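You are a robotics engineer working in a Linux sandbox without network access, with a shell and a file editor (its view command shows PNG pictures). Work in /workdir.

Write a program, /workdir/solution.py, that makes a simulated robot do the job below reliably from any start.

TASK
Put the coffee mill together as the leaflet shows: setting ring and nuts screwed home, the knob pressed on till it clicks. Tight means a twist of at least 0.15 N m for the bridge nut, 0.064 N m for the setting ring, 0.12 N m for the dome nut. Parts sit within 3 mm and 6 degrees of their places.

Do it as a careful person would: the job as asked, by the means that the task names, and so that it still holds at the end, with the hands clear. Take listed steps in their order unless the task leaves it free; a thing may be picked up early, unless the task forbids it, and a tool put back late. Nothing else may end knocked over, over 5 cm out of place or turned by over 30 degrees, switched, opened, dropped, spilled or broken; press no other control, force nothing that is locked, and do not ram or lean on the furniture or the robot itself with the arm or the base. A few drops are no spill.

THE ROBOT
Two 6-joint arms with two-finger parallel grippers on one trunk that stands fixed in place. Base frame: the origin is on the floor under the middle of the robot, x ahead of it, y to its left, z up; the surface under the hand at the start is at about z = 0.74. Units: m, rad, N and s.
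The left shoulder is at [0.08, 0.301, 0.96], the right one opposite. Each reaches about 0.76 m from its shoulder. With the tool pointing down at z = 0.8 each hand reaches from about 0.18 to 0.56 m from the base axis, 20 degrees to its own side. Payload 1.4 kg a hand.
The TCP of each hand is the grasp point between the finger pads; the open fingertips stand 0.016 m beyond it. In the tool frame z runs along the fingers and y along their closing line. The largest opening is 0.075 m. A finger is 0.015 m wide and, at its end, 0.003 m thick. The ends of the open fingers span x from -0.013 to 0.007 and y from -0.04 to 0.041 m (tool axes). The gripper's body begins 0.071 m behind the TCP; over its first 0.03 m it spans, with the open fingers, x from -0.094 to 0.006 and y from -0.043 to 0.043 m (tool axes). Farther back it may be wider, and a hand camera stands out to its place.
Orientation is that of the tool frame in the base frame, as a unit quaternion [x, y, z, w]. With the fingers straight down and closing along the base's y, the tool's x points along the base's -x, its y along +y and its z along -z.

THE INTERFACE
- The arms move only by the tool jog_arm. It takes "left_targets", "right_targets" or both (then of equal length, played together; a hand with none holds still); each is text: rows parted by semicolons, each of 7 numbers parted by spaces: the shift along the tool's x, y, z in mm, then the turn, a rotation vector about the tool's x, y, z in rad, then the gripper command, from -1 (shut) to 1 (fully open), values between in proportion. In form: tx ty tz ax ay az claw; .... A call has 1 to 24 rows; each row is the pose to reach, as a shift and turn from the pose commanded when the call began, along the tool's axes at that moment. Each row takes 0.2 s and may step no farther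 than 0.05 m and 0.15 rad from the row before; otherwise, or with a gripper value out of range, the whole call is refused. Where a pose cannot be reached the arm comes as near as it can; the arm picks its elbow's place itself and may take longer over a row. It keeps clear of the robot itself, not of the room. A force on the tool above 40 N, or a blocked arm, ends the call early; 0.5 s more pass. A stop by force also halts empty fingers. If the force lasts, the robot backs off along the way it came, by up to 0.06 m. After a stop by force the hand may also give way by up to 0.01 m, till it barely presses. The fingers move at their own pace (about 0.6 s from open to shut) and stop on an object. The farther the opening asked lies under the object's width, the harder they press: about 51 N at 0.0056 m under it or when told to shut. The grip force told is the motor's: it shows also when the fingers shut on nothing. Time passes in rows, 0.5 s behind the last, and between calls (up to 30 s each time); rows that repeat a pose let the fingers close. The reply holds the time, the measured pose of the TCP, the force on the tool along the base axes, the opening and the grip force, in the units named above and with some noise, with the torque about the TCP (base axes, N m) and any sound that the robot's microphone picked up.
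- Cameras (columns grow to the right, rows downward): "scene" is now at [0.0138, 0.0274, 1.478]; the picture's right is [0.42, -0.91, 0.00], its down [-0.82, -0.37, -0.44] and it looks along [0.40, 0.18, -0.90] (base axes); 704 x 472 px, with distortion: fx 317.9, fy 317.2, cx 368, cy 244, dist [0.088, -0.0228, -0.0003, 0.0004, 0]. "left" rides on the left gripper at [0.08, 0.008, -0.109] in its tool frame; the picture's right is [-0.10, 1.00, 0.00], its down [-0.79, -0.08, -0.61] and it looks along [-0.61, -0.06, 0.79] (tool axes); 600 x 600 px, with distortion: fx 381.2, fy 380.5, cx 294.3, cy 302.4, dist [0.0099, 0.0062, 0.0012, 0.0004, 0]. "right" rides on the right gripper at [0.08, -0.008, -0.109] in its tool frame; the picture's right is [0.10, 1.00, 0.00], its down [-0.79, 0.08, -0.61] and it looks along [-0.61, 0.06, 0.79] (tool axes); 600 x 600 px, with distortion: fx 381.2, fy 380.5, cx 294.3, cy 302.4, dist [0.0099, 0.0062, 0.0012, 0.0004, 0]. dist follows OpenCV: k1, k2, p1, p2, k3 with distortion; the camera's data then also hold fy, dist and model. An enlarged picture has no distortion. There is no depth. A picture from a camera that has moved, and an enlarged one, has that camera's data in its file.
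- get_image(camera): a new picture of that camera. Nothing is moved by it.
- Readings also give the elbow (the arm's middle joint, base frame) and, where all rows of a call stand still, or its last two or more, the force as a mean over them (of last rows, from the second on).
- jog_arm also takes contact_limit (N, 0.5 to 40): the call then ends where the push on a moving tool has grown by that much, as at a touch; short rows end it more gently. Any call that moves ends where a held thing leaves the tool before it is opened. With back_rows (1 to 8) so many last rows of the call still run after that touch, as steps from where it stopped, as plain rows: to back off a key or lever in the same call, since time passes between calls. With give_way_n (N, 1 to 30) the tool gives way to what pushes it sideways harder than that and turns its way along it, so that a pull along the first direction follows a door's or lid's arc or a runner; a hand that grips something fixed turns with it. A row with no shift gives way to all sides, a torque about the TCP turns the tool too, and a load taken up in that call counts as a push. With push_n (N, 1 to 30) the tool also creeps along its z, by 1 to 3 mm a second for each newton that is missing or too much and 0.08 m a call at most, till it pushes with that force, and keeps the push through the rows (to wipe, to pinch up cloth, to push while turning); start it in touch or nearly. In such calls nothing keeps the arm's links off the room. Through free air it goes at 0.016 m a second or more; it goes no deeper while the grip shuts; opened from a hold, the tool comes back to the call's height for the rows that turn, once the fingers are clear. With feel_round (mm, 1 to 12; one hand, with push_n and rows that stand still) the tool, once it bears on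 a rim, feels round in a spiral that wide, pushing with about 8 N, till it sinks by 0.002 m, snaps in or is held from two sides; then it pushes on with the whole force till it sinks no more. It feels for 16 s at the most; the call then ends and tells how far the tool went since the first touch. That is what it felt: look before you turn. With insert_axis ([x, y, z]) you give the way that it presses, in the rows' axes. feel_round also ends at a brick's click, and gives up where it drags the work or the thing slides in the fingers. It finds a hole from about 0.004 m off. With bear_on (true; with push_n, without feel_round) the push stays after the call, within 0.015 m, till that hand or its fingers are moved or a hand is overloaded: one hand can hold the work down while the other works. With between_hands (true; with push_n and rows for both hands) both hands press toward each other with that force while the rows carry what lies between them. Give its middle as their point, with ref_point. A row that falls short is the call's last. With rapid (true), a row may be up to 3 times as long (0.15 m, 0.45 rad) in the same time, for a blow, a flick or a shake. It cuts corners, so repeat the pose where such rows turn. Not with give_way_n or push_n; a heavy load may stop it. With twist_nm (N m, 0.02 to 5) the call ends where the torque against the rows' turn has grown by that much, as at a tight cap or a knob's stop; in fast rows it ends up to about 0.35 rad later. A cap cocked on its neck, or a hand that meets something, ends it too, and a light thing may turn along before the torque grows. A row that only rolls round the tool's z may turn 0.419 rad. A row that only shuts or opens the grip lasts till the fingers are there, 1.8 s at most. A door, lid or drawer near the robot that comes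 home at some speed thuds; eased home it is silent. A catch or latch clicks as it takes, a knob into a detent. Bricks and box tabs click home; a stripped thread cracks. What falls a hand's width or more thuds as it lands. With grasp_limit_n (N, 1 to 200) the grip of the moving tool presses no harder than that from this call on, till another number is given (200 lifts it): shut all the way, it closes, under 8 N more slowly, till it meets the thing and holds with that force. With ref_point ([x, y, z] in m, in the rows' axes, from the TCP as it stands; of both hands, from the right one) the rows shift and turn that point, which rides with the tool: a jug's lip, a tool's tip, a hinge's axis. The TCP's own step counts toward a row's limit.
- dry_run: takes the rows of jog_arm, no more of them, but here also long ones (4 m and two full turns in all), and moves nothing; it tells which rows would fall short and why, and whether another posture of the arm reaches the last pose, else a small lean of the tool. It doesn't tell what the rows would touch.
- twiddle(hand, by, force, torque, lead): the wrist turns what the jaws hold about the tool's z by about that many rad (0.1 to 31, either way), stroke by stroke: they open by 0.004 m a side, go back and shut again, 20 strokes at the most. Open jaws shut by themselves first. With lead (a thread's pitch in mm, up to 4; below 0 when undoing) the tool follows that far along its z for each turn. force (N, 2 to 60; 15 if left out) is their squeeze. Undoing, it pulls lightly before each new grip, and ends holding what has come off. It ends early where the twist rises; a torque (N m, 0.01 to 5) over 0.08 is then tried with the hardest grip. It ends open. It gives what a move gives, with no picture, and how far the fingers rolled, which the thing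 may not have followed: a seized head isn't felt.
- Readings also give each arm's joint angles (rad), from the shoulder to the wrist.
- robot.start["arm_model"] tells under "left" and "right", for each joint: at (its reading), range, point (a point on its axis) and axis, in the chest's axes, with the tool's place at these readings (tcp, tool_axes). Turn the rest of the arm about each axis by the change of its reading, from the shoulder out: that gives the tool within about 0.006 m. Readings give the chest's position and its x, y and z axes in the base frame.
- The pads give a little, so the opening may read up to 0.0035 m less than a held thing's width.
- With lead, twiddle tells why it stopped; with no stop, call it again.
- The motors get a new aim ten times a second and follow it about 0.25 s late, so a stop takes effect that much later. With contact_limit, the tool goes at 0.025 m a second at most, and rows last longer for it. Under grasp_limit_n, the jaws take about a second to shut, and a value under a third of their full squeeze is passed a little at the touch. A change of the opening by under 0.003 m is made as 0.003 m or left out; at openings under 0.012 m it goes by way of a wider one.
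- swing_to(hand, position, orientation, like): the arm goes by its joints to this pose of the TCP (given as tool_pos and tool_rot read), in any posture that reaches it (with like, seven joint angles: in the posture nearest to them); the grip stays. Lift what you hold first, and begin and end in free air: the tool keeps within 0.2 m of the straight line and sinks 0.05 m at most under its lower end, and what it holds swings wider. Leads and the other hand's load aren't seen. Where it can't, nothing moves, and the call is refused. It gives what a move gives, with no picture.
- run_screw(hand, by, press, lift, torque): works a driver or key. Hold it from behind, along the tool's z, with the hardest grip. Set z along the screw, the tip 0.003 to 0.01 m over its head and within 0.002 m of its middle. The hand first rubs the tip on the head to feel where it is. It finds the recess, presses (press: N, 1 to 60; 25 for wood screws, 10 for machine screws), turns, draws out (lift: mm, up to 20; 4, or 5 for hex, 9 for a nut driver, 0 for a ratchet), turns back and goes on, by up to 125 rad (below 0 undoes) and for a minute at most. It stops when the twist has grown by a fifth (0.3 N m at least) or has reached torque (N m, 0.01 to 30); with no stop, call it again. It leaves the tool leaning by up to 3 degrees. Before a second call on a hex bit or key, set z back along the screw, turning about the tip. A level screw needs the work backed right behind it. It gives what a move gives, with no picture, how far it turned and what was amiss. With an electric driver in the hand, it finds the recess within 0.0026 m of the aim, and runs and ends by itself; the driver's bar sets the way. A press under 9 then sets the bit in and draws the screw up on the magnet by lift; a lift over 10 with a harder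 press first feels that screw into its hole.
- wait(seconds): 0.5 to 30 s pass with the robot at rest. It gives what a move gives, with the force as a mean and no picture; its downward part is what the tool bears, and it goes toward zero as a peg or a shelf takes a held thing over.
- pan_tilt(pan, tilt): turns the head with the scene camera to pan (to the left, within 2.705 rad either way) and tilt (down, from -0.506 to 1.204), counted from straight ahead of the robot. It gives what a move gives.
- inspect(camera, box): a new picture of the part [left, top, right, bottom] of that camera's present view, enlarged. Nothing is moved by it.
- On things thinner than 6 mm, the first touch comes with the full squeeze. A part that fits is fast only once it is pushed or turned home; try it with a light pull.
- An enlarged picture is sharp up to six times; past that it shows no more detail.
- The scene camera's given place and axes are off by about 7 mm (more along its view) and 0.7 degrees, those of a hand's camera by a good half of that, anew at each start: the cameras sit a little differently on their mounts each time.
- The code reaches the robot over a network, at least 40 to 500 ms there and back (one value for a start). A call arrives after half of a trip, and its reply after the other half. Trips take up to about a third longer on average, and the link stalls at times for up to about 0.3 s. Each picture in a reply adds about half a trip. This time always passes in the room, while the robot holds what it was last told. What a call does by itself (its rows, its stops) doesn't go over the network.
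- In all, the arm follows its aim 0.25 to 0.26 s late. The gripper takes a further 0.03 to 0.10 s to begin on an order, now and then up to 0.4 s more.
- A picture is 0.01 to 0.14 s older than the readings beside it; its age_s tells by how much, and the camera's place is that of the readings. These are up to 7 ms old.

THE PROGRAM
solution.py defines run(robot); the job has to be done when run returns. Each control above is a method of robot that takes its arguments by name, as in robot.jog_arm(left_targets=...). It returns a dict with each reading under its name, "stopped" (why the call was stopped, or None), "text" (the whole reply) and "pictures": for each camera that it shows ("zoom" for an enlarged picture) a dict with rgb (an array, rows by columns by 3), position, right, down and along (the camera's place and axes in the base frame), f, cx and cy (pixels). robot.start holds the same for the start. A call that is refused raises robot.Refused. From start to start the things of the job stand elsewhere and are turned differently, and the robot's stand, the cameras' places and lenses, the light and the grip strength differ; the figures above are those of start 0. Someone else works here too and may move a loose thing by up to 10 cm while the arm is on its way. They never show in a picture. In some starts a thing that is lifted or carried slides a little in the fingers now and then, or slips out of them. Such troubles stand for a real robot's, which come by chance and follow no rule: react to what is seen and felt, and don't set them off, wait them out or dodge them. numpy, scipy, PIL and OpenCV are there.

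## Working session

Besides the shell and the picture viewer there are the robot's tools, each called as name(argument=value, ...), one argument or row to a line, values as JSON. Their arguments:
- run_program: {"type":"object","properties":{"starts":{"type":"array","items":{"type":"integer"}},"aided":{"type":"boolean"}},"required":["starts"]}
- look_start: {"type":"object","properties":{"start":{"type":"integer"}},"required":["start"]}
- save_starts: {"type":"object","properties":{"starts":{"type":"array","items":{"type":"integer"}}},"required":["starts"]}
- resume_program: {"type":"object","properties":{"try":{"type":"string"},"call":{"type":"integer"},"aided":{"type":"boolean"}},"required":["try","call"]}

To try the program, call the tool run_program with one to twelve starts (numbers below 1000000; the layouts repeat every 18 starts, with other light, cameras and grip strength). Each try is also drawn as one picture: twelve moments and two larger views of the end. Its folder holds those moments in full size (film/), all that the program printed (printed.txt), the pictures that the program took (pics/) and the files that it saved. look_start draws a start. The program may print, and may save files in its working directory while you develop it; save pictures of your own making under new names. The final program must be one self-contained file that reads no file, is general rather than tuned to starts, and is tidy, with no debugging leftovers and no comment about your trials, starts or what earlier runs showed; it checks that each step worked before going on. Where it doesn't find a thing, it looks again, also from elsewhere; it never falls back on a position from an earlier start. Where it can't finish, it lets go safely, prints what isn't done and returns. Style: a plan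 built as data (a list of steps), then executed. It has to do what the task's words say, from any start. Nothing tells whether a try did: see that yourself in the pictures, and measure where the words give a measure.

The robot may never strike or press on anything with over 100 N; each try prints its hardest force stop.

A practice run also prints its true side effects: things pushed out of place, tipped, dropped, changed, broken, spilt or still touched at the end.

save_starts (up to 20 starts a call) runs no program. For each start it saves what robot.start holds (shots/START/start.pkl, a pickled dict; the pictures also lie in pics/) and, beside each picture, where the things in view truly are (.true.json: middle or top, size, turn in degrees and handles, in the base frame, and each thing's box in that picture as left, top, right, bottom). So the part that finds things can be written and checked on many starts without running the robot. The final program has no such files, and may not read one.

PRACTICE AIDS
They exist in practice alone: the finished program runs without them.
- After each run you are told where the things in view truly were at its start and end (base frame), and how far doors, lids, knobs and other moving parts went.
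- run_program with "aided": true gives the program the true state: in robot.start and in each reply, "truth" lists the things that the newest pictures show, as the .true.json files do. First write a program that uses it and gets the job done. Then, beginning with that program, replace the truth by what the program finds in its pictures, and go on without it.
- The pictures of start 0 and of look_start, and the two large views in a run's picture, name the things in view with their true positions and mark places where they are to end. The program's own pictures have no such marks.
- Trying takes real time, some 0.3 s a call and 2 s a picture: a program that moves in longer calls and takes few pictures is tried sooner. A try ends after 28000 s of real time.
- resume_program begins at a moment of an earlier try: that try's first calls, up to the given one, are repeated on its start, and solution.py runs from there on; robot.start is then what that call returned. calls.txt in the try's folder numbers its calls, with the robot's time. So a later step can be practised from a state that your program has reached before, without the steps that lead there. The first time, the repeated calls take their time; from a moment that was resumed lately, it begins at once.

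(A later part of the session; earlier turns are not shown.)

```bash
cd /workdir && cat src/75_holds.py src/77_route.py src/80_hands.py
```

```text
# ---------------------------------------------------------------- ways to hold a thing

DOWN = pose(np.diag([-1.0, 1.0, -1.0]))


class Grip:
    """A way to pinch a body. The fingers close along the y axis of place and reach depth (mm) beyond it."""

    def __init__(self, body, place, width, depth, pitch, cost):
        self.place, self.width, self.misses = place, width * MM, 0
        self.tool = place @ turn(y=pitch) @ DOWN @ shift(z=depth * MM - TIP)
        self.opening = min(self.width + 0.014, WIDEST)
        points = apply(inv(self.tool), body.cloud)
        self.back = min(TIP - points[:, 2].min() + 0.022, 0.065)
        self.room = min(finger_distance(points, self.opening).min(), *(box_distance(points, *box).min() / 3 for box in HOUSINGS))
        self.cost = cost + 2 * short_of(self.room, 0.005)


def short_of(value, enough):
    return np.maximum(1 - value / enough, 0) ** 2


def grips_for(body, kind=None):
    """Grips at each of a body's places, from above and pitched by up to the most. The first depth is the best."""
    grips = [Grip(body, pose(rot(way), np.array(at) * MM), width, depth, pitch, cost + 0.25 * rank)
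             for places, width, depths, most, cost in PINCHES[kind or body.kind] for at, way in places
             for rank, depth in enumerate(depths) for pitch in np.radians(np.arange(-180, 180, 10)) if abs(pitch) <= most]
    return [grip for grip in grips if grip.room > 0.001]


def on_axis(*heights):
    return [((0, 0, height), (0, 0, 0)) for height in heights]


def both_ways(*places):
    return [(at, rotvec(rot(way) @ rot((0, 0, half)))) for at, way in places for half in (0, np.pi)]


# Where each thing is pinched: places (point and turn), width and depths in mm, the most pitch, and a cost.
PINCHES = {
    'case': [(both_ways(*(((x, 0, 96), (0, 0, np.pi / 2)) for x in (-51, 51))), 11.6, (14,), 0.55, 0)],
    'drawer': [(both_ways(*(((x, -98.1, 37), (0, 0, 0)) for x in (-23, 23))), 7.2, (10,), 0.9, 0),
               (both_ways(*(((x, -52, 31), (0, 0, np.pi / 2)) for x in (-41.4, 41.4))), 4.8, (10,), 0.9, 0.5),
               (both_ways(((0, -2.4, 31), (0, 0, 0))), 4.8, (10,), 0.9, 0.5)],
    'before the drawer': [(both_ways(((0, -136.4, 24), (0, 0, 0))), 0.0, (6,), 0.9, 0)],
    'ring burr': [(on_axis(14.5), 43.8, (3.5,), 4, 0), (on_axis(12), 43.8, (5,), 4, 0.6)],
    'spindle': [(on_axis(76), 7.8, (14,), 4, 0), (on_axis(54), 7.8, (5, 3.5), 4, 0.3)],
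    'funnel': [(both_ways(((0, 37.2, 30), (-0.535, 0, 0))), 3.0, (9,), 0.9, 0)],
    'bridge': [(both_ways(((0, 0, 4), (0, 0, 0))), 31.7, (6, 3), 0.9, 0)],
    'bush': [(on_axis(11), 21.8, (3.5, 1.5, -0.5), 4, 0)],
    'bridge nut': [(on_axis(6.5), 19.2, (4.8, 3, 1, -1), 4, 0)],
    'thrust washer': [(on_axis(1), 28.0, (3.5, 0.8), 0.9, 0)],
    'setting ring': [(on_axis(5), 35.0, (3.5, 2, 0), 4, 0)],
    'lock washer': [(on_axis(1), 23.8, (3.0, 0.8), 0.9, 0)],
    'crank': [(both_ways(((0, 0, 6.5), (0, 0, 0))), 23.6, (3, 1), 0.9, 0)],
    'dome nut': [(on_axis(7.5), 17.2, (5, 3, 1, -1), 4, 0)],
    'knob': [(on_axis(22), 27.2, (7, 4), 4, 0)],
}


def levelled(T):
    """The pose turned about its own z until its y is level."""
    return T @ turn(z=np.arctan2(T[2, 1], T[2, 0])) if abs(T[2, 2]) < 0.9995 else T


def beyond(value, limit, scale):
    return (np.maximum(value - limit, 0) / scale) ** 2


class Station:
    """Where a body is taken up or let go: any of the poses will do, each at its cost. It comes or leaves along way (m).

    Fine work wants an upright tool, a view from above, and a bent elbow, since a stretched arm moves jerkily.
    Where only so many of the first poses are stable, a body that is let go in another drops into one of those."""

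    def __init__(self, poses, way=UP * 0.03, cost=0.0, fine=False, stable=None):
        self.poses, self.way, self.cost, self.fine, self.stable = np.array(poses), way, cost, fine, stable


class Holds:
    """What it costs an arm to hold a body at a station, by pose and grip. Obstacles are heeded only when needed."""

    def __init__(self, world, arm, station, grips, obstacles):
        self.world, self.arm, self.station, self.grips, self.obstacles = world, arm, station, grips, obstacles
        self.tools = station.poses[:, None] @ np.array([grip.tool for grip in grips])
        joints = np.array([inverse(arm.hand, shift(*way) @ self.tools) for way in (0 * UP, station.way)])
        room, elbow = leeway(joints).min(0), joints[..., 2].min(0)
        lean = np.arccos(np.clip(-self.tools[..., 2, 2], -1, 1))
        lowest = (self.tools[..., 2, :3] @ np.vstack(hand_corners(0.0)).T).min(-1) + self.tools[..., 2, 3]
        costs = np.add.outer(station.cost, [grip.cost for grip in grips]) + 0.8 * lean ** 2 + 2 * short_of(room, 0.25)
        costs += (8 if station.fine else 2) * short_of(elbow - LIMITS[2, 0], 1.0)
        if station.fine:
            sight = np.arccos(np.clip(-self.tools[..., 2, :3] @ SIGHT, -1, 1))
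            costs += np.where(lean < 1, beyond(lean, 0.45, 0.1) + beyond(sight, 0.85, 0.1), np.inf)
        for T in arm.shunned:
            apart = inv(T) @ self.tools - pose()
            costs += 4 * short_of(np.linalg.norm(apart * (1, 1, 1, 4), axis=(-2, -1)), 1.5)
        self.costs = np.where((room > 0.01) & (lowest > TABLE), costs, np.inf)
        self.checked = np.zeros(self.costs.shape, bool)

    def check(self, at):
        """Add to one hold what its lack of room costs. The others grow a little less promising."""
        world, arm, T, grip = self.world, self.arm, self.tools[at], self.grips[at[1]]
        self.checked[at] = True
        self.costs[~self.checked] += 0.01
        least = np.array([min(world.headroom(T, opening)[0] for opening in (grip.opening, grip.width)), 1, 1, 1, 1])
        stops = T, T @ shift(z=-0.3 * grip.back), T @ shift(z=-grip.back), shift(*self.station.way) @ T
        for stop, opening in [(stop, grip.opening) for stop in stops] + [(T, grip.width + 0.003)]:
            q, gaps = arm.solve(stop), world.clearance(arm.hand, stop, opening, self.obstacles, floor=False)
            least[1:] = np.minimum(least[1:], (*gaps, leeway(q), off_body(arm.hand, q, opening)))
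            if (least < (-0.0015, 0.0003, 0.006, 0.015, 0.003)).any():
                self.costs[at] = np.inf
                return
        self.costs[at] += short_of(least, np.array([0.0015, 0.006, 0.03, 0.15, 0.02])) @ (1, 1.5, 3, 2, 3)
        self.costs[at] += 8 * (least[0] < 0.0002)

    def best(self):
        """The index of the cheapest hold, or None."""
        while np.isfinite(self.costs.min()):
            at = np.unravel_index(self.costs.argmin(), self.costs.shape)
            if self.checked[at]:
                return at
            self.check(at)
        return None
# ---------------------------------------------------------------- how a thing gets from here to there

CHANGE_OF_GRIP = 2.5


def free_spots(world, body, count=24):
    """Level places on the table or the boards with room around them, and how much room (m)."""
    spots = np.array([(x, y, TABLE) for x in np.arange(0.21, 0.56, 0.015) for y in np.arange(-0.3, 0.6, 0.015)])
    spots = spots[world.inland(spots) > 0.025]
    ring = level(circle(body.shape.radius + 0.008, 12), 0)
    spots[:, 2] = world.floor(spots[:, None] + ring).max(1)
    spots = spots[world.floor(spots[:, None] + ring * (1 if body.shape.turned else 0.35)).min(1) == spots[:, 2]]
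    room = world.elbow_room(spots, body) - body.shape.radius
    reach = np.max([np.linalg.norm((spots - foot(hand))[:, :2], axis=1) for hand in SIDES], 0)
    chosen = []
    for k in np.argsort(np.maximum(reach, 0.42) - 2 * np.minimum(room, 0.05)):
        if room[k] > 0.012 and len(chosen) < count and all(norm(spots[k] - spots[j]) > 0.04 for j in chosen):
            chosen.append(k)
    return spots[chosen], room[chosen]


def rested(shape, T):
    """A shape that is turned as at T, with its middle over the origin and its lowest point level with it."""
    R = T[:3, :3]
    return pose(R, -np.r_[R[:2] @ shape.centre, (shape.corners @ R[2]).min()])


def stages(world, body):
    """Stations at which a body can be put down to be taken up again in another way.

    One that is being turned over may be let go a little short of that, to drop the rest of the way."""
    shape, upright = body.shape, body.T[2, 2] > 0.9 and not body.parent
    tilts = np.array([0, -1, 1, -2, 2][:1 if upright else 5 if shape.high[2] < 0.02 else 3]) * 0.17
    ways = [([rested(shape, T)], 0, 1) for T in spun(pose(), 8) if not shape.turned]
    if shape.turned and body.kind != 'spindle':
        ways.append(([rested(shape, T @ turn(y=tilt)) for tilt in tilts for T in spun(pose(), 24)],
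                     np.repeat(12 * tilts ** 2, 24) + 3 * ('washer' in body.kind), 24))
    if body.kind in LYING and (body.kind == 'spindle' or body.T[2, 2] < 0.5):
        slopes = np.radians(LYING[body.kind]) + tilts[:3]
        ways += [([rested(shape, half) for slope in slopes for half in spun(T @ turn(y=slope), 2)],
                  np.repeat(30 * tilts[:3] ** 2, 2) + 0.5, 2) for T in spun(pose(), 8)]
    return [Station(shift(*spot) @ poses, cost=cost + 2 * short_of(room, 0.05), stable=stable)
            for spot, room in zip(*free_spots(world, body)) for poses, cost, stable in ways]


def sites(world):
    """Poses in which the case can stand, the present one first, and how awkward each makes the work.

    The left hand must reach the studs from above and the drawer's start, the right one the spindle from the side."""
    case, drawer = world['case'], world['drawer']
    spots = [shift(x, y, TABLE) for x in np.arange(0.32, 0.48, 0.01) for y in np.arange(-0.08, 0.3, 0.01)]
    poses = np.concatenate([[case.T], *(spun(spot, 24) for spot in spots)])

    def at(xs, ys):
        points = np.array([(x * MM, y * MM, 0, 1) for x in xs for y in ys])
        return points @ poses[:, :3].transpose(0, 2, 1)

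    def reach(hand, points):
        return np.linalg.norm((points - foot(hand))[..., :2], axis=-1).max(1)

    base, lane = at(*[np.linspace(-69, 69, 7)] * 2), at(np.linspace(-50, 50, 5), np.linspace(-190, -80, 5))
    rim = at(*[np.linspace(-80, 80, 5)] * 2)
    room, lane_room = world.elbow_room(base, case).min(1), world.elbow_room(lane, case, drawer).min(1)
    helper, overhang = foot('right') - poses[:, :3, 3], -world.inland(base).min(1)
    askew = np.arctan2(poses[:, 1, 0], poses[:, 0, 0]) - np.arctan2(helper[:, 1], helper[:, 0]) + np.radians(115)
    costs = (beyond(reach('left', at((-51, 51), [0])), 0.37, 0.03) + beyond(0.345, poses[:, 0, 3], 0.015)
             + beyond(abs(reach('right', at([0], [0])) - 0.5), 0.025, 0.03) + beyond(reach('left', at([0], [-170])), 0.45, 0.03)
             + 2 * np.sin(askew) ** 2 - np.cos(askew) + 2 * short_of(room, 0.045) + 12 * short_of(lane_room, 0.03)
             + beyond(-world.inland(lane).min(1), 0.03, 0.035) + beyond(overhang, 0.03, 0.025)
             + beyond(0.25, lane[..., 0].min(1), 0.015) + (world.floor(rim) > TABLE).any(1))
    barred = (world.floor(base) > TABLE).any(1) | (room < 0.012) | (overhang > 0.055)
    order = np.where(barred, np.inf, costs)[1:].reshape(-1, 24).argsort(0)[:12:3] * 24 + np.arange(24) + 1
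    chosen = [0, *(k for k in order.ravel() if not barred[k])]
    return poses[chosen], costs[chosen]


def as_it_lies(world, body):
    """The station at which a body is. A round one may be taken at any turn, such as along the edge of a board."""
    if not body.shape.turned:
        return Station([body.T])
    edgewise = [spun(body.T @ turn(z=yaw_of(inv(body.T) @ world[name].T)), 4) for name in BOARDS]
    return Station(np.concatenate([spun(levelled(body.T), 24), *edgewise]))


def route(world, body, goal, change=CHANGE_OF_GRIP):
    """The first leg of the cheapest way to the goal: the arm, its grip, the tool's pose, and where to put the body."""
    grips, arms = grips_for(body), list(world.arms.values())
    obstacles = world.obstacles(arms[0], body, arms=False)

    def holds(station):
        return [Holds(world, arm, station, grips, obstacles) for arm in arms]

    def cheapest(stops):
        while True:
            takes = np.array([[each.costs[:each.station.stable].min(0) for each in stop] for stop in stops])
            cost, path = shortest(takes, np.array([[each.costs.min(0) for each in stop] for stop in stops]), change)
            unchecked = []
            for k, (stop, (arm, grip)) in enumerate(path):
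                each = stops[stop][arm]
                at = each.costs[:None if k % 2 else each.station.stable, grip].argmin(), grip
                unchecked += [(each, at)] * (not each.checked[at])
            if np.isinf(cost) or not unchecked:
                return cost, path
            for each, at in unchecked:
                if not each.checked[at]:
                    each.check(at)

    stops = [holds(as_it_lies(world, body)), holds(goal)]
    cost, path = cheapest(stops)
    if cost > change + 1 and body.kind != 'case':
        stops += [holds(stage) for stage in stages(world, body)]
        cost, path = cheapest(stops)
    if np.isinf(cost):
        raise Trouble(f'no way to bring the {body.name} to its place')
    (_, (arm, grip)), (stop, _) = path[:2]
    taking = stops[0][arm]
    return arms[arm], grips[grip], taking.tools[taking.costs[:, grip].argmin(), grip], stops[stop][arm].station


def shortest(takes, puts, change):
    """The cheapest chain of holds from stop 0 to stop 1, given the costs of taking and putting by stop, arm and grip."""
    grips, takes, puts = takes.shape[2], takes.reshape(len(takes), -1), puts.reshape(len(puts), -1)
    held, trails = takes[0], [[(0, k)] for k in range(takes.shape[1])]
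    best = np.inf, []
    for _ in range(4 if len(puts) > 2 else 1):
        k = (held + puts[1]).argmin()
        best = min(best, (held[k] + puts[1, k], trails[k] + [(1, k)]), key=first)
        if len(puts) > 2:
            put = held + puts[2:]
            by = put.argmin(1)
            taken = put.min(1)[:, None] + change + takes[2:]
            held = taken.min(0)
            trails = [trails[by[m]] + [(m + 2, by[m]), (m + 2, k)] for k, m in enumerate(taken.argmin(0))]
    return best[0], [(stop, divmod(k, grips)) for stop, k in best[1]]
# ---------------------------------------------------------------- taking up and putting down

ROUGH = (1.2 * MM, 1.2 * MM, 3 * MM, 0.025, 0.025, 0.025)


class Hands:
    """Moves things about, watching them all the way."""

    def __init__(self, rig, eyes):
        self.rig, self.eyes, self.world, self.belief = rig, eyes, rig.world, rig.world.belief
        self.finder = Finder(rig, eyes)

    def approach(self, arm, body, grip, tool):
        """Bring the open hand before a body, to grip it with the tool at this pose. Tells whether that still suits."""
        if body.shape.turned:
            body.respin(yaw_of(inv(body.T) @ tool @ inv(grip.tool)))
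        self.rig.park(self.world.other(arm))
        self.rig.travel(arm, arm.nearest(tool @ shift(z=-grip.back)), grip.opening)
        suits = self.finder.confirm(arm, body)
        if body.shape.turned:
            body.respin(yaw_of(inv(body.T) @ tool @ inv(grip.tool)))
        return suits

    def take(self, arm, body, grip):
        """Close the fingers on a body that lies before them."""
        rig, eyes = self.rig, self.eyes
        for back in (grip.back, grip.back - 0.016):
            rig.glide(arm, body.T @ grip.tool @ shift(z=-back))
            eyes.look(arm, body)
        rig.settle(arm, body.T @ grip.tool @ shift(z=-back), tolerances=ROUGH)
        rig.glide(arm, body.T @ grip.tool @ shift(z=-0.001), pace=0.3)
        eyes.look(arm, body)
        rig.settle(arm, body.T @ grip.tool, tolerances=(1.1 * MM, 1.1 * MM, 0.7 * MM, 0.025, 0.025, 0.025))
        rig.grip(arm, 0.0, 200 if body.kind == 'case' else 40)
        if not -0.0045 < arm.opening - grip.width < 0.003:
            rig.grip(arm, grip.opening)
            rig.glide(arm, arm.T @ shift(z=-grip.back))
            raise Lost(body, 'is not between the fingers')
        body.hand_to(arm)
        arm.load, arm.grip = body, grip
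        body.unsettle((0.3 * MM, 1.5 * MM, 0.3 * MM), (0.04, 0.012, 0.04), grip.place[:3, 3])
        self.between_pads(body, grip)
        if body.kind == 'funnel':
            body.unsettle(0.5 * MM, 0.1, grip.place[:3, 3])

    def between_pads(self, body, grip):
        """The pads centre what they hold, and square up its flat or straight sides."""
        place = self.belief.follow(self.belief.fixed(pose()), body.name) @ grip.place
        axes = place.T[:3, {'knob': [], 'bridge': [2], 'crank': [2]}.get(body.kind, [0, 2])].T
        self.belief.observe(np.vstack([place.J[1], np.cross(axes, (0, 1, 0)) @ place.J[3:]]),
                            -np.r_[place.T[1, 3], axes[:, 1]], [0.25 * MM] + [0.015] * len(axes))

    def watch(self, arm, least=300):
        """Look at what an arm holds and at what is around it. The body may have slid in the fingers, or out."""
        body, eyes = arm.load, self.eyes
        if arm.opening < arm.grip.width * 0.5 - 0.001:
            body.hand_to(None)
            arm.load = None
            raise Lost(body, 'has slipped out of the fingers')
        view = eyes.picture(arm.hand, apply(body.T, body.shape.corners), least)
        eyes.follow_slide(view, body, arm.grip.place[:3, 3])
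        return eyes.take_in(view)

    def lift(self, arm, way):
        self.rig.glide(arm, shift(*way) @ arm.T, pace=0.4)
        arm.load.unsettle(0.2 * MM, 0.015, arm.grip.place[:3, 3])
        self.watch(arm, 200)

    def carry(self, arm, T):
        """Bring the held body to about this pose. Returns the good fits of a look around there."""
        try:
            self.rig.travel(arm, arm.nearest(T @ inv(arm.load.local)))
        finally:
            fits = self.watch(arm, 600)
        return fits

    def hold_at(self, arm, *stations):
        """The station and the pose that are best for a body as an arm holds it. The fingers may have to stop a little short."""
        grips, obstacles = [copy.copy(arm.grip) for _ in range(3)], self.world.obstacles(arm, arms=False)
        for short, grip in enumerate(grips):
            grip.tool, grip.cost = inv(arm.load.local) @ shift(z=-1.5 * short * MM), 2 * short
        options = [Holds(self.world, arm, station, grips, obstacles) for station in stations]
        for holds in sorted(options, key=lambda holds: holds.costs.min()):
            if (at := holds.best()) is not None:
                return holds.station, holds.station.poses[at[0]]
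        raise Trouble(f'the {arm.load.name} cannot be put there as it is held')

    def let_go(self, arm, parent=None, fall=0.0):
        body, grip = arm.load, arm.grip
        body.hand_to(parent)
        arm.load = None
        self.rig.grip(arm, grip.opening)
        body.sink(fall)
        body.unsettle((0.7 * MM, 0.7 * MM, 1.5 * MM), 0.03)
        self.rig.glide(arm, arm.T @ shift(z=-grip.back), pace=0.4)

    def put_down(self, arm, *stations):
        rig, body = self.rig, arm.load
        station, goal = self.hold_at(arm, *stations)
        self.carry(arm, shift(*station.way) @ goal)
        for height, pace in ((0.004, 0.4), (-0.002, 0.15)):
            rig.glide(arm, shift(z=height) @ goal @ inv(body.local), pace=pace)
        self.let_go(arm)
        if goal[2, 2] > 0.99 and body.kind != 'crank':
            body.level_at(goal[2, 3], 0.3 * MM)
        self.finder.confirm(arm, body)

    def set_aside(self, body):
        """Put a body on a free spot, if need be just as it is held."""
        stations = stages(self.world, body)
        arm = body.parent if isinstance(body.parent, Arm) else self.fetch(body, stations[0])
        as_held = [shift(z=0.004) @ rested(body.shape, T @ body.T) for T in spun(pose(), 12)]
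        self.put_down(arm, *stations, *(Station(shift(*spot) @ as_held, cost=20) for spot in free_spots(self.world, body)[0]))

    def fetch(self, body, station):
        """Get hold of a body in a way that will do at the station, changing hands or grips if need be."""
        if isinstance(arm := body.parent, Arm):
            with contextlib.suppress(Trouble):
                if arm.grip.misses < 2 and self.hold_at(arm, station):
                    return arm
            self.set_aside(body)
        changes = 0
        for _ in range(12):
            self.finder.seek(body)
            way = station.way if body.parent else UP * 0.025
            try:
                arm, grip, tool, stop = route(self.world, body, station, CHANGE_OF_GRIP * (1 + changes ** 2))
            except Trouble:
                self.finder.close_up(body)
                raise
            if self.approach(arm, body, grip, tool):
                self.take(arm, body, grip)
                self.lift(arm, way)
                if stop is station:
                    return arm
                self.put_down(arm, stop)
                changes += 1
        raise Trouble(f'no good hold on the {body.name}')
```

```bash
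cd /workdir && cat src/78_finder.py src/70_eyes.py src/50_belief.py
```

```text
# ---------------------------------------------------------------- looking for things

class Lost(Trouble):
    """A body is not where it was thought to be."""

    def __init__(self, body, how):
        super().__init__(f'the {body.name} {how}')
        self.body = body


def table_grid(step):
    return np.array([(*spot, TABLE) for spot in itertools.product(*map(np.arange, *WORKPLACE + step / 2, (step, step)))])


class Finder:
    """Looks for things with the head, and with the hands where the head does not see them."""

    def __init__(self, rig, eyes):
        self.rig, self.eyes, self.world = rig, eyes, rig.world

    def missing(self):
        """The things that are not known, in the order in which they are best looked for."""
        return sorted((body for body in self.world.bodies.values() if not body.known), key=lambda body: -body.shape.radius)

    def search(self, view):
        """Learn from all that is known in a view, forget what should show in it and does not, and look for the rest."""
        fits, blinds = self.eyes.take_in(view), self.eyes.blinds(view)
        for body in self.world.known(*fits):
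            if not body.parent and body.kind not in FACING:
                body.known = share_shown(view, body.shape, inv(view.T) @ body.T, self.eyes.in_the_way(view, body, blinds)) < 0.8
        search = Search(self.eyes, view)
        for body in self.missing():
            if body.kind not in FACING or body.kind in BOARDS and view.camera == 'scene':
                search.find(body)

    def survey(self):
        """Look over the whole table with the head."""
        rig, eyes, leaflet = self.rig, self.eyes, self.world['leaflet']
        for arm in self.world.arms.values():
            rig.park(arm)
        rig.call('pan_tilt', pan=0.15, tilt=1.05)
        whole = eyes.picture('scene')
        if not (leaflet.known and eyes.measure(whole, leaflet, eyes.blinds(whole)).good):
            leaflet.known = False
            Search(eyes, whole).find(leaflet)
        self.search(eyes.mosaic(table_grid(0.02)))

    def view_of(self, arm, point, distance, azimuths=ALL_ROUND, slants=(0.1, 0.4, 0.65, 0.9)):
        """Move a hand so that its camera looks at a point from one of these sides. Returns its picture, or None."""
        world = self.world
        solids = [(body.shape, body.T) for body in world.known() if norm(apply(body.T, body.shape.centre) - point) > 0.03]
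        cameras = [shift(*point) @ turn(z=azimuth) @ turn(y=slant) @ shift(z=distance) @ DOWN @ turn(z=roll - np.pi / 2)
                   for azimuth in azimuths for slant in slants for roll in (-0.4, 0, 0.4)]
        cameras = [T for T in cameras if not hidden(apply(inv(T), [point]), [(s, inv(T) @ at) for s, at in solids], 0.02)[0]]
        if not cameras:
            return None
        grip = types.SimpleNamespace(tool=inv(arm.mount), opening=WIDEST, width=WIDEST, back=-0.02, cost=0.0)
        holds = Holds(world, arm, Station(cameras, 0 * UP), [grip], world.obstacles(arm, arms=False))
        if (at := holds.best()) is None:
            return None
        self.rig.park(world.other(arm))
        self.rig.travel(arm, arm.solve(holds.tools[at]), WIDEST)
        return self.eyes.picture(arm.hand)

    def seek(self, body):
        """Find a body: from the head, then with a hand where there is a hint of it or the head cannot see, then all over."""
        world, eyes = self.world, self.eyes
        body.hints = [(0.4, body.T[:3, 3])] if body.name in world.belief.values else []
        if not body.known:
            self.survey()
        if body.known:
            return
        head, spots = inv(eyes.whole['scene'].told), table_grid(0.015)
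        solids = [(PLATE, head)] + [(other.shape, head @ other.T) for other in world.known() if other.kind not in FACING]
        likely = (0.05 + hidden(apply(head, spots), solids) * (world.elbow_room(spots) > 0.012)) * (world.inland(spots) > -0.05)
        near, unseen = cKDTree(spots).query_ball_point(spots, 0.12), np.ones(len(spots))
        for _ in range(12):
            wanted = unseen * (likely + sum(200 * (merit - 0.25) ** 2 * (np.hypot(*(spots - at).T[:2]) < 0.025)
                                            for merit, at in body.hints))
            k = np.argmax([wanted[each].sum() for each in near])
            spot = np.average(spots[near[k]], 0, wanted[near[k]] ** 2)
            unseen *= np.interp(np.linalg.norm(spots - spot, axis=1), (0.05, 0.12, 0.16), (0.01, 0.15, 1))
            arm = min(world.arms.values(), key=lambda arm: norm(foot(arm.hand) - spot) + bool(arm.load))
            if not world.other(arm).load and (view := self.view_of(arm, spot + UP * 0.015, 0.25)):
                self.search(view)
            if body.known:
                return
        raise Trouble(f'the {body.name} is nowhere to be seen')

    def confirm(self, arm, body):
        """Look closely at a body with a hand that is over it. Tells whether it lies about as was thought."""
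        eyes, before = self.eyes, body.T
        wide = eyes.picture(arm.hand)
        seen = body in eyes.take_in(wide)
        view = eyes.picture(arm.hand, apply(body.T, body.shape.corners), 200)
        fit = eyes.take_in(view).get(body)
        if body.shape.turned and not body.parent and (seen or fit):
            search = Search(eyes, view, by_colour=False)
            find = search.best(body, [view.project(apply(body.T, body.shape.centre))])
            if find.merit > max(fit.quality + 0.04 if fit else 0, 0.5):
                search.adopt(body, find)
        elif not (seen or fit):
            body.known = False
            Search(eyes, wide).find(body)
        if not body.known:
            body.missed_at.append(apply(before, body.shape.centre))
            raise Lost(body, 'is not where it was')
        body.missed_at.clear()
        moved = gap(*(T @ shift(*body.shape.centre) for T in (stood(body.T, before, body.shape.turned), body.T)))
        return norm(moved[:3]) < 0.007 and abs(moved[2]) < 0.004 and norm(moved[3:]) < 0.1

    def close_up(self, body):
        """Learn better how a body lies, with the nearer hand."""
        middle = apply(body.T, body.shape.centre)
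        arm = min(self.world.arms.values(), key=lambda arm: norm(foot(arm.hand) - middle))
        if self.view_of(arm, middle, 0.2):
            self.confirm(arm, body)

    def face_case(self):
        """From above the case looks the same when turned half round. See from the sides where its opening is."""
        eyes, case, votes = self.eyes, self.world['case'], []
        for hand, askew in zip(['right', 'left'] * 3, (0.2, 0.2, 0.5, 0.5, 0.75, 0.75)):
            sides = yaw_of(case.T) + np.add.outer((-np.pi / 2, np.pi / 2), (-askew, askew)).ravel()
            view = self.view_of(self.world.arms[hand], apply(case.T, (0, 0, 0.04)), 0.26, sides, (0.65, 0.8, 0.95, 1.1))
            if view and case not in eyes.take_in(view):
                raise Lost(case, 'is not where it was')
            if view:
                view = eyes.picture(hand, apply(case.T, case.shape.corners))
                eyes.take_in(view)
                votes.append(preference(view, case.shape, [inv(view.T) @ case.T @ turn(z=half) for half in (0, np.pi)],
                                        eyes.in_the_way(view, case, eyes.blinds(view)), 2 * MM))
            if len(votes) > 1 and abs(sum(votes)) > 0.3:
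                return case.respin(np.pi * (sum(votes) < 0))
        raise Trouble('the case does not show its opening')
# ---------------------------------------------------------------- looking

Sighting = collections.namedtuple('Sighting', 'fit good')


class Eyes:
    """Takes pictures and lets the belief learn from them."""

    def __init__(self, rig):
        self.rig, self.world, self.belief = rig, rig.world, rig.world.belief
        self.whole = {camera: View(picture) for camera, picture in rig.robot.start['pictures'].items()}

    def camera(self, view):
        if view.camera == 'scene':
            return self.belief.follow(self.belief.fixed(view.told), 'scene camera')
        return self.world.arms[view.camera].camera()

    def picture(self, camera, points=None, least=150):
        """A new picture, enlarged around the points if any are given."""
        whole, robot = self.whole[camera], self.rig.robot
        whole.camera = camera
        if points is None:
            view = View(robot.get_image(camera=camera)['pictures'][camera])
        else:
            whole.T = self.camera(whole).T
            pixels = np.clip(whole.project(points), 0, whole.size)
            aspect = whole.size / whole.size[0]
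            half = min(max((np.ptp(pixels, axis=0) / aspect).max() * 0.55 + 12, least / 2), whole.size[0] / 2) * aspect
            middle = np.clip((pixels.min(0) + pixels.max(0)) / 2, half, whole.size - half)
            view = View(robot.inspect(camera=camera, box=np.r_[middle - half, middle + half].astype(int).tolist())
                        ['pictures']['zoom'])
        view.camera, whole.told = camera, view.told
        if camera != 'scene':
            arm = self.world.arms[camera]
            arm.read(view.told @ inv(arm.mount))
        view.T = self.camera(view).T
        return view

    def mosaic(self, points, f=1600.0):
        """One sharp picture from the head of all that lies around the points, put together from enlarged ones."""
        whole = self.whole['scene']
        whole.T = self.camera(whole).T
        pixels, size = np.clip(whole.project(points), 1, whole.size - 1), whole.size * whole.f / f
        low = np.minimum(pixels.min(0), whole.size - size)
        high = np.maximum(pixels.max(0) - size, low)
        corners = itertools.product(*map(np.linspace, low, high, np.ceil((high - low) / size / 0.9).astype(int) + 1))
        boxes = [np.r_[at, at + size].astype(int).tolist() for at in corners
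                 if ((pixels >= at) & (pixels <= at + size)).all(1).any()]
        tiles = [self.rig.robot.inspect(camera='scene', box=box)['pictures']['zoom'] for box in boxes]
        view = stitched(tiles, f)
        view.camera = 'scene'
        view.T = self.camera(view).T
        return view

    def blinds(self, view):
        """The parts of the robot that may hide something in a view."""
        solids = [(PLATE, pose())]
        for hand, arm in self.world.arms.items():
            solids += arm.solids()[:2 if hand == view.camera else None]
        return solids

    def in_the_way(self, view, body, blinds):
        back = inv(view.T)
        return [(shape, back @ T) for shape, T in blinds + [(other.shape, other.T) for other in self.world.known(body)]]

    def fit(self, view, body, blinds):
        frame = body.frame().seen_from(self.camera(view))
        return frame, match(view, body.shape, frame.T, self.belief.doubt(frame), self.in_the_way(view, body, blinds))

    def measure(self, view, body, blinds, least=0.4):
        """Fit a body to a view, and learn from that if the fit is good. Returns the fit and whether it was."""
        frame, fit = self.fit(view, body, blinds)
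        good = bool(fit) and fit.quality >= least and fit.surprise < 30
        if good:
            self.belief.learn(frame.J, fit.information, fit.pull)
            if not body.parent:
                self.world.keep_above_floor(body)
            view.T = self.camera(view).T
        return Sighting(fit, good)

    def follow_slide(self, view, body, pinch):
        """Allow for a small or a large slide in the fingers if the picture shows edges that only a slide explains."""
        blinds, before = self.blinds(view), self.belief.state()
        stay, others = self.fit(view, body, blinds)[1], self.in_the_way(view, body, blinds)
        for size in (1, 3.5)[:1 + (stay.quality < 0.45)] if stay else ():
            body.unsettle((2.5 * size * MM, 0.3 * MM, 2.5 * size * MM), (0.02, 0.1 * size, 0.02), pinch)
            slid = self.fit(view, body, blinds)[1]
            better = slid.merit() > max(stay.merit() + 0.06, 0.42)
            if better and preference(view, body.shape, (slid.T, stay.T), others, 0.6 * MM) > 0.2:
                return
            self.belief.restore(before)

    def measure_all(self, view, bodies, blinds):
        """Measure the bodies in turn. Returns how well those on the table fit, and the good fits by body."""
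        seen = {body: self.measure(view, body, blinds) for body in bodies}
        tried = [each for body, each in seen.items() if each.fit and not isinstance(body.parent, Arm)]
        weights = [min(len(fit.trace.points), 100) + 1 for fit, _ in tried]
        score = np.average([fit.quality * good for fit, good in tried], weights=weights) if len(tried) > 1 else 1.0
        return score, {body: fit for body, (fit, good) in seen.items() if good}

    def take_in(self, view, apart=()):
        """Learn from all known things that show in a view. Returns the good fits by body.

        Where a hand's wide view shows little as expected, its arm or the mill may be farther off than was thought."""
        blinds, case, sizes = self.blinds(view), self.world['case'], {}
        for body in self.world.known(self.world['leaflet'], *apart):
            pixels = view.project(apply(body.T, body.shape.skin[0]))
            pixels = pixels[view.within(pixels)]
            if len(pixels) > (8 if body.kind in BOARDS else 60):
                sizes[body] = body.kind not in BOARDS, np.ptp(pixels, axis=0).sum() * len(pixels)
        shown, before = sorted(sizes, key=sizes.get, reverse=True), self.belief.state()
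        score, fits = self.measure_all(view, shown, blinds)
        if score > 0.44 or view.camera == 'scene' or view.f > 1.2 * self.whole[view.camera].f:
            return fits
        best = max(score + 0.12, 0.42), fits, self.belief.state()
        guesses = [(self.world.arms[view.camera].unlearn, body) for body in shown if not isinstance(body.parent, Arm)][:4]
        guesses += [(lambda: case.unsettle((12 * MM, 12 * MM, 0), (0, 0, 0.08)), case)] * (case in shown and not case.parent)
        for loosen, anchor in guesses:
            self.belief.restore(before)
            loosen()
            trial = self.measure_all(view, sorted(shown, key=lambda body: body is not anchor), blinds)
            best = max(best, (*trial, self.belief.state()), key=first)
        self.belief.restore(best[2])
        view.T = self.camera(view).T
        return best[1]

    def look(self, arm, *bodies):
        """Look at these bodies with a hand's camera. Returns the good fits by body."""
        points = np.vstack([apply(body.T, body.shape.corners) for body in bodies]) if bodies else None
        return self.take_in(self.picture(arm.hand, points, 200))

    def glance(self, body):
        """Look at a body from the head, which sees across the hands' line of sight."""
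        return self.take_in(self.picture('scene', apply(body.T, body.shape.corners), 118))

    def find_fingers(self, arm):
        """Learn from the fingers' outline how the hand's camera really sits."""
        tips = [(x, y, z) for x in (-0.02, 0.007) for y in (-arm.opening / 2, arm.opening / 2) for z in (-0.02, TIP)]
        view = self.picture(arm.hand, apply(arm.T, tips), 230)
        frame = arm.frame().seen_from(arm.camera())
        fit = match(view, fingers_shape(arm.opening), frame.T, self.belief.doubt(frame), [(PALM, frame.T @ shift(z=0.012))])
        if fit and fit.quality > 0.25:
            self.belief.learn(frame.J, fit.information, fit.pull)
# ---------------------------------------------------------------- what is known, and how well

class Frame:
    """A pose, and how a change in each of the unknowns would nudge it."""

    def __init__(self, T, J):
        self.T, self.J = T, J

    def __matmul__(self, local):
        T = self.T @ local
        J = self.J.copy()
        J[:3] -= skew(T[:3, 3] - self.T[:3, 3]) @ self.J[3:]
        return Frame(T, J)

    def seen_from(self, other):
        local = inv(other.T) @ self.T
        return Frame(local, twice(other.T[:3, :3].T) @ (self.J - (other @ local).J))


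def twice(R):
    return np.kron(np.eye(2), R)


def spread(*deviations):
    return np.diag(np.square(np.hstack(deviations)))


def about_point(point, shifts, turns):
    """The doubt of a pose that may shift, and turn about a point away from its origin."""
    lever = np.eye(6)
    lever[:3, 3:] = skew(point)
    return lever @ spread(np.broadcast_to(shifts, 3), np.broadcast_to(turns, 3)) @ lever.T


class Belief:
    """One Kalman filter over all unknown poses and calibrations."""

    ROOM = 240

    def __init__(self):
        self.values, self.slots = {}, {}
        self.P = np.zeros((self.ROOM, self.ROOM))

    def put(self, name, value, covariance):
        """Set an unknown afresh, independent of all others."""
        if name not in self.slots:
            used = max((s.stop for s in self.slots.values()), default=0)
            self.slots[name] = slice(used, used + len(covariance))
        s = self.slots[name]
        self.values[name] = value
        self.P[s] = self.P[:, s] = 0
        self.P[s, s] = covariance

    def blur(self, name, covariance, keep=1.0):
        s = self.slots[name]
        if keep < 1:
            self.values[name] = self.values[name] * keep
            self.P[s] *= keep
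            self.P[:, s] *= keep
        self.P[s, s] += covariance

    def state(self):
        return dict(self.values), self.P.copy()

    def restore(self, state):
        self.values, self.P = dict(state[0]), state[1].copy()

    def fixed(self, T):
        return Frame(T, np.zeros((6, self.ROOM)))

    def follow(self, parent, name):
        """The frame that the unknown pose of this name makes within its parent."""
        frame = parent @ self.values[name]
        frame.J[:, self.slots[name]] += twice(parent.T[:3, :3])
        return frame

    def replace(self, name, frame):
        """Let the unknown pose of this name be a frame derived from the others."""
        s = self.slots[name]
        rows = frame.J @ self.P
        own = rows @ frame.J.T
        self.P[s], self.P[:, s] = rows, rows.T
        self.P[s, s] = own
        self.values[name] = frame.T

    def doubt(self, frame):
        return frame.J @ self.P @ frame.J.T

    def learn(self, J, information, pull):
        """Take in a measurement of J times the unknowns: its information, and that times the surprise."""
        PJ = self.P @ J.T
        gain = PJ @ np.linalg.inv(np.eye(len(J)) + information @ J @ PJ)
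        step = gain @ pull
        self.P -= gain @ information @ PJ.T
        self.P = (self.P + self.P.T) / 2
        for name, value in self.values.items():
            change = step[self.slots[name]]
            self.values[name] = nudged(value, change) if value.ndim == 2 else value + change

    def observe(self, J, surprise, deviations):
        weights = np.diag(1 / np.square(deviations))
        self.learn(J, weights, weights @ surprise)
```

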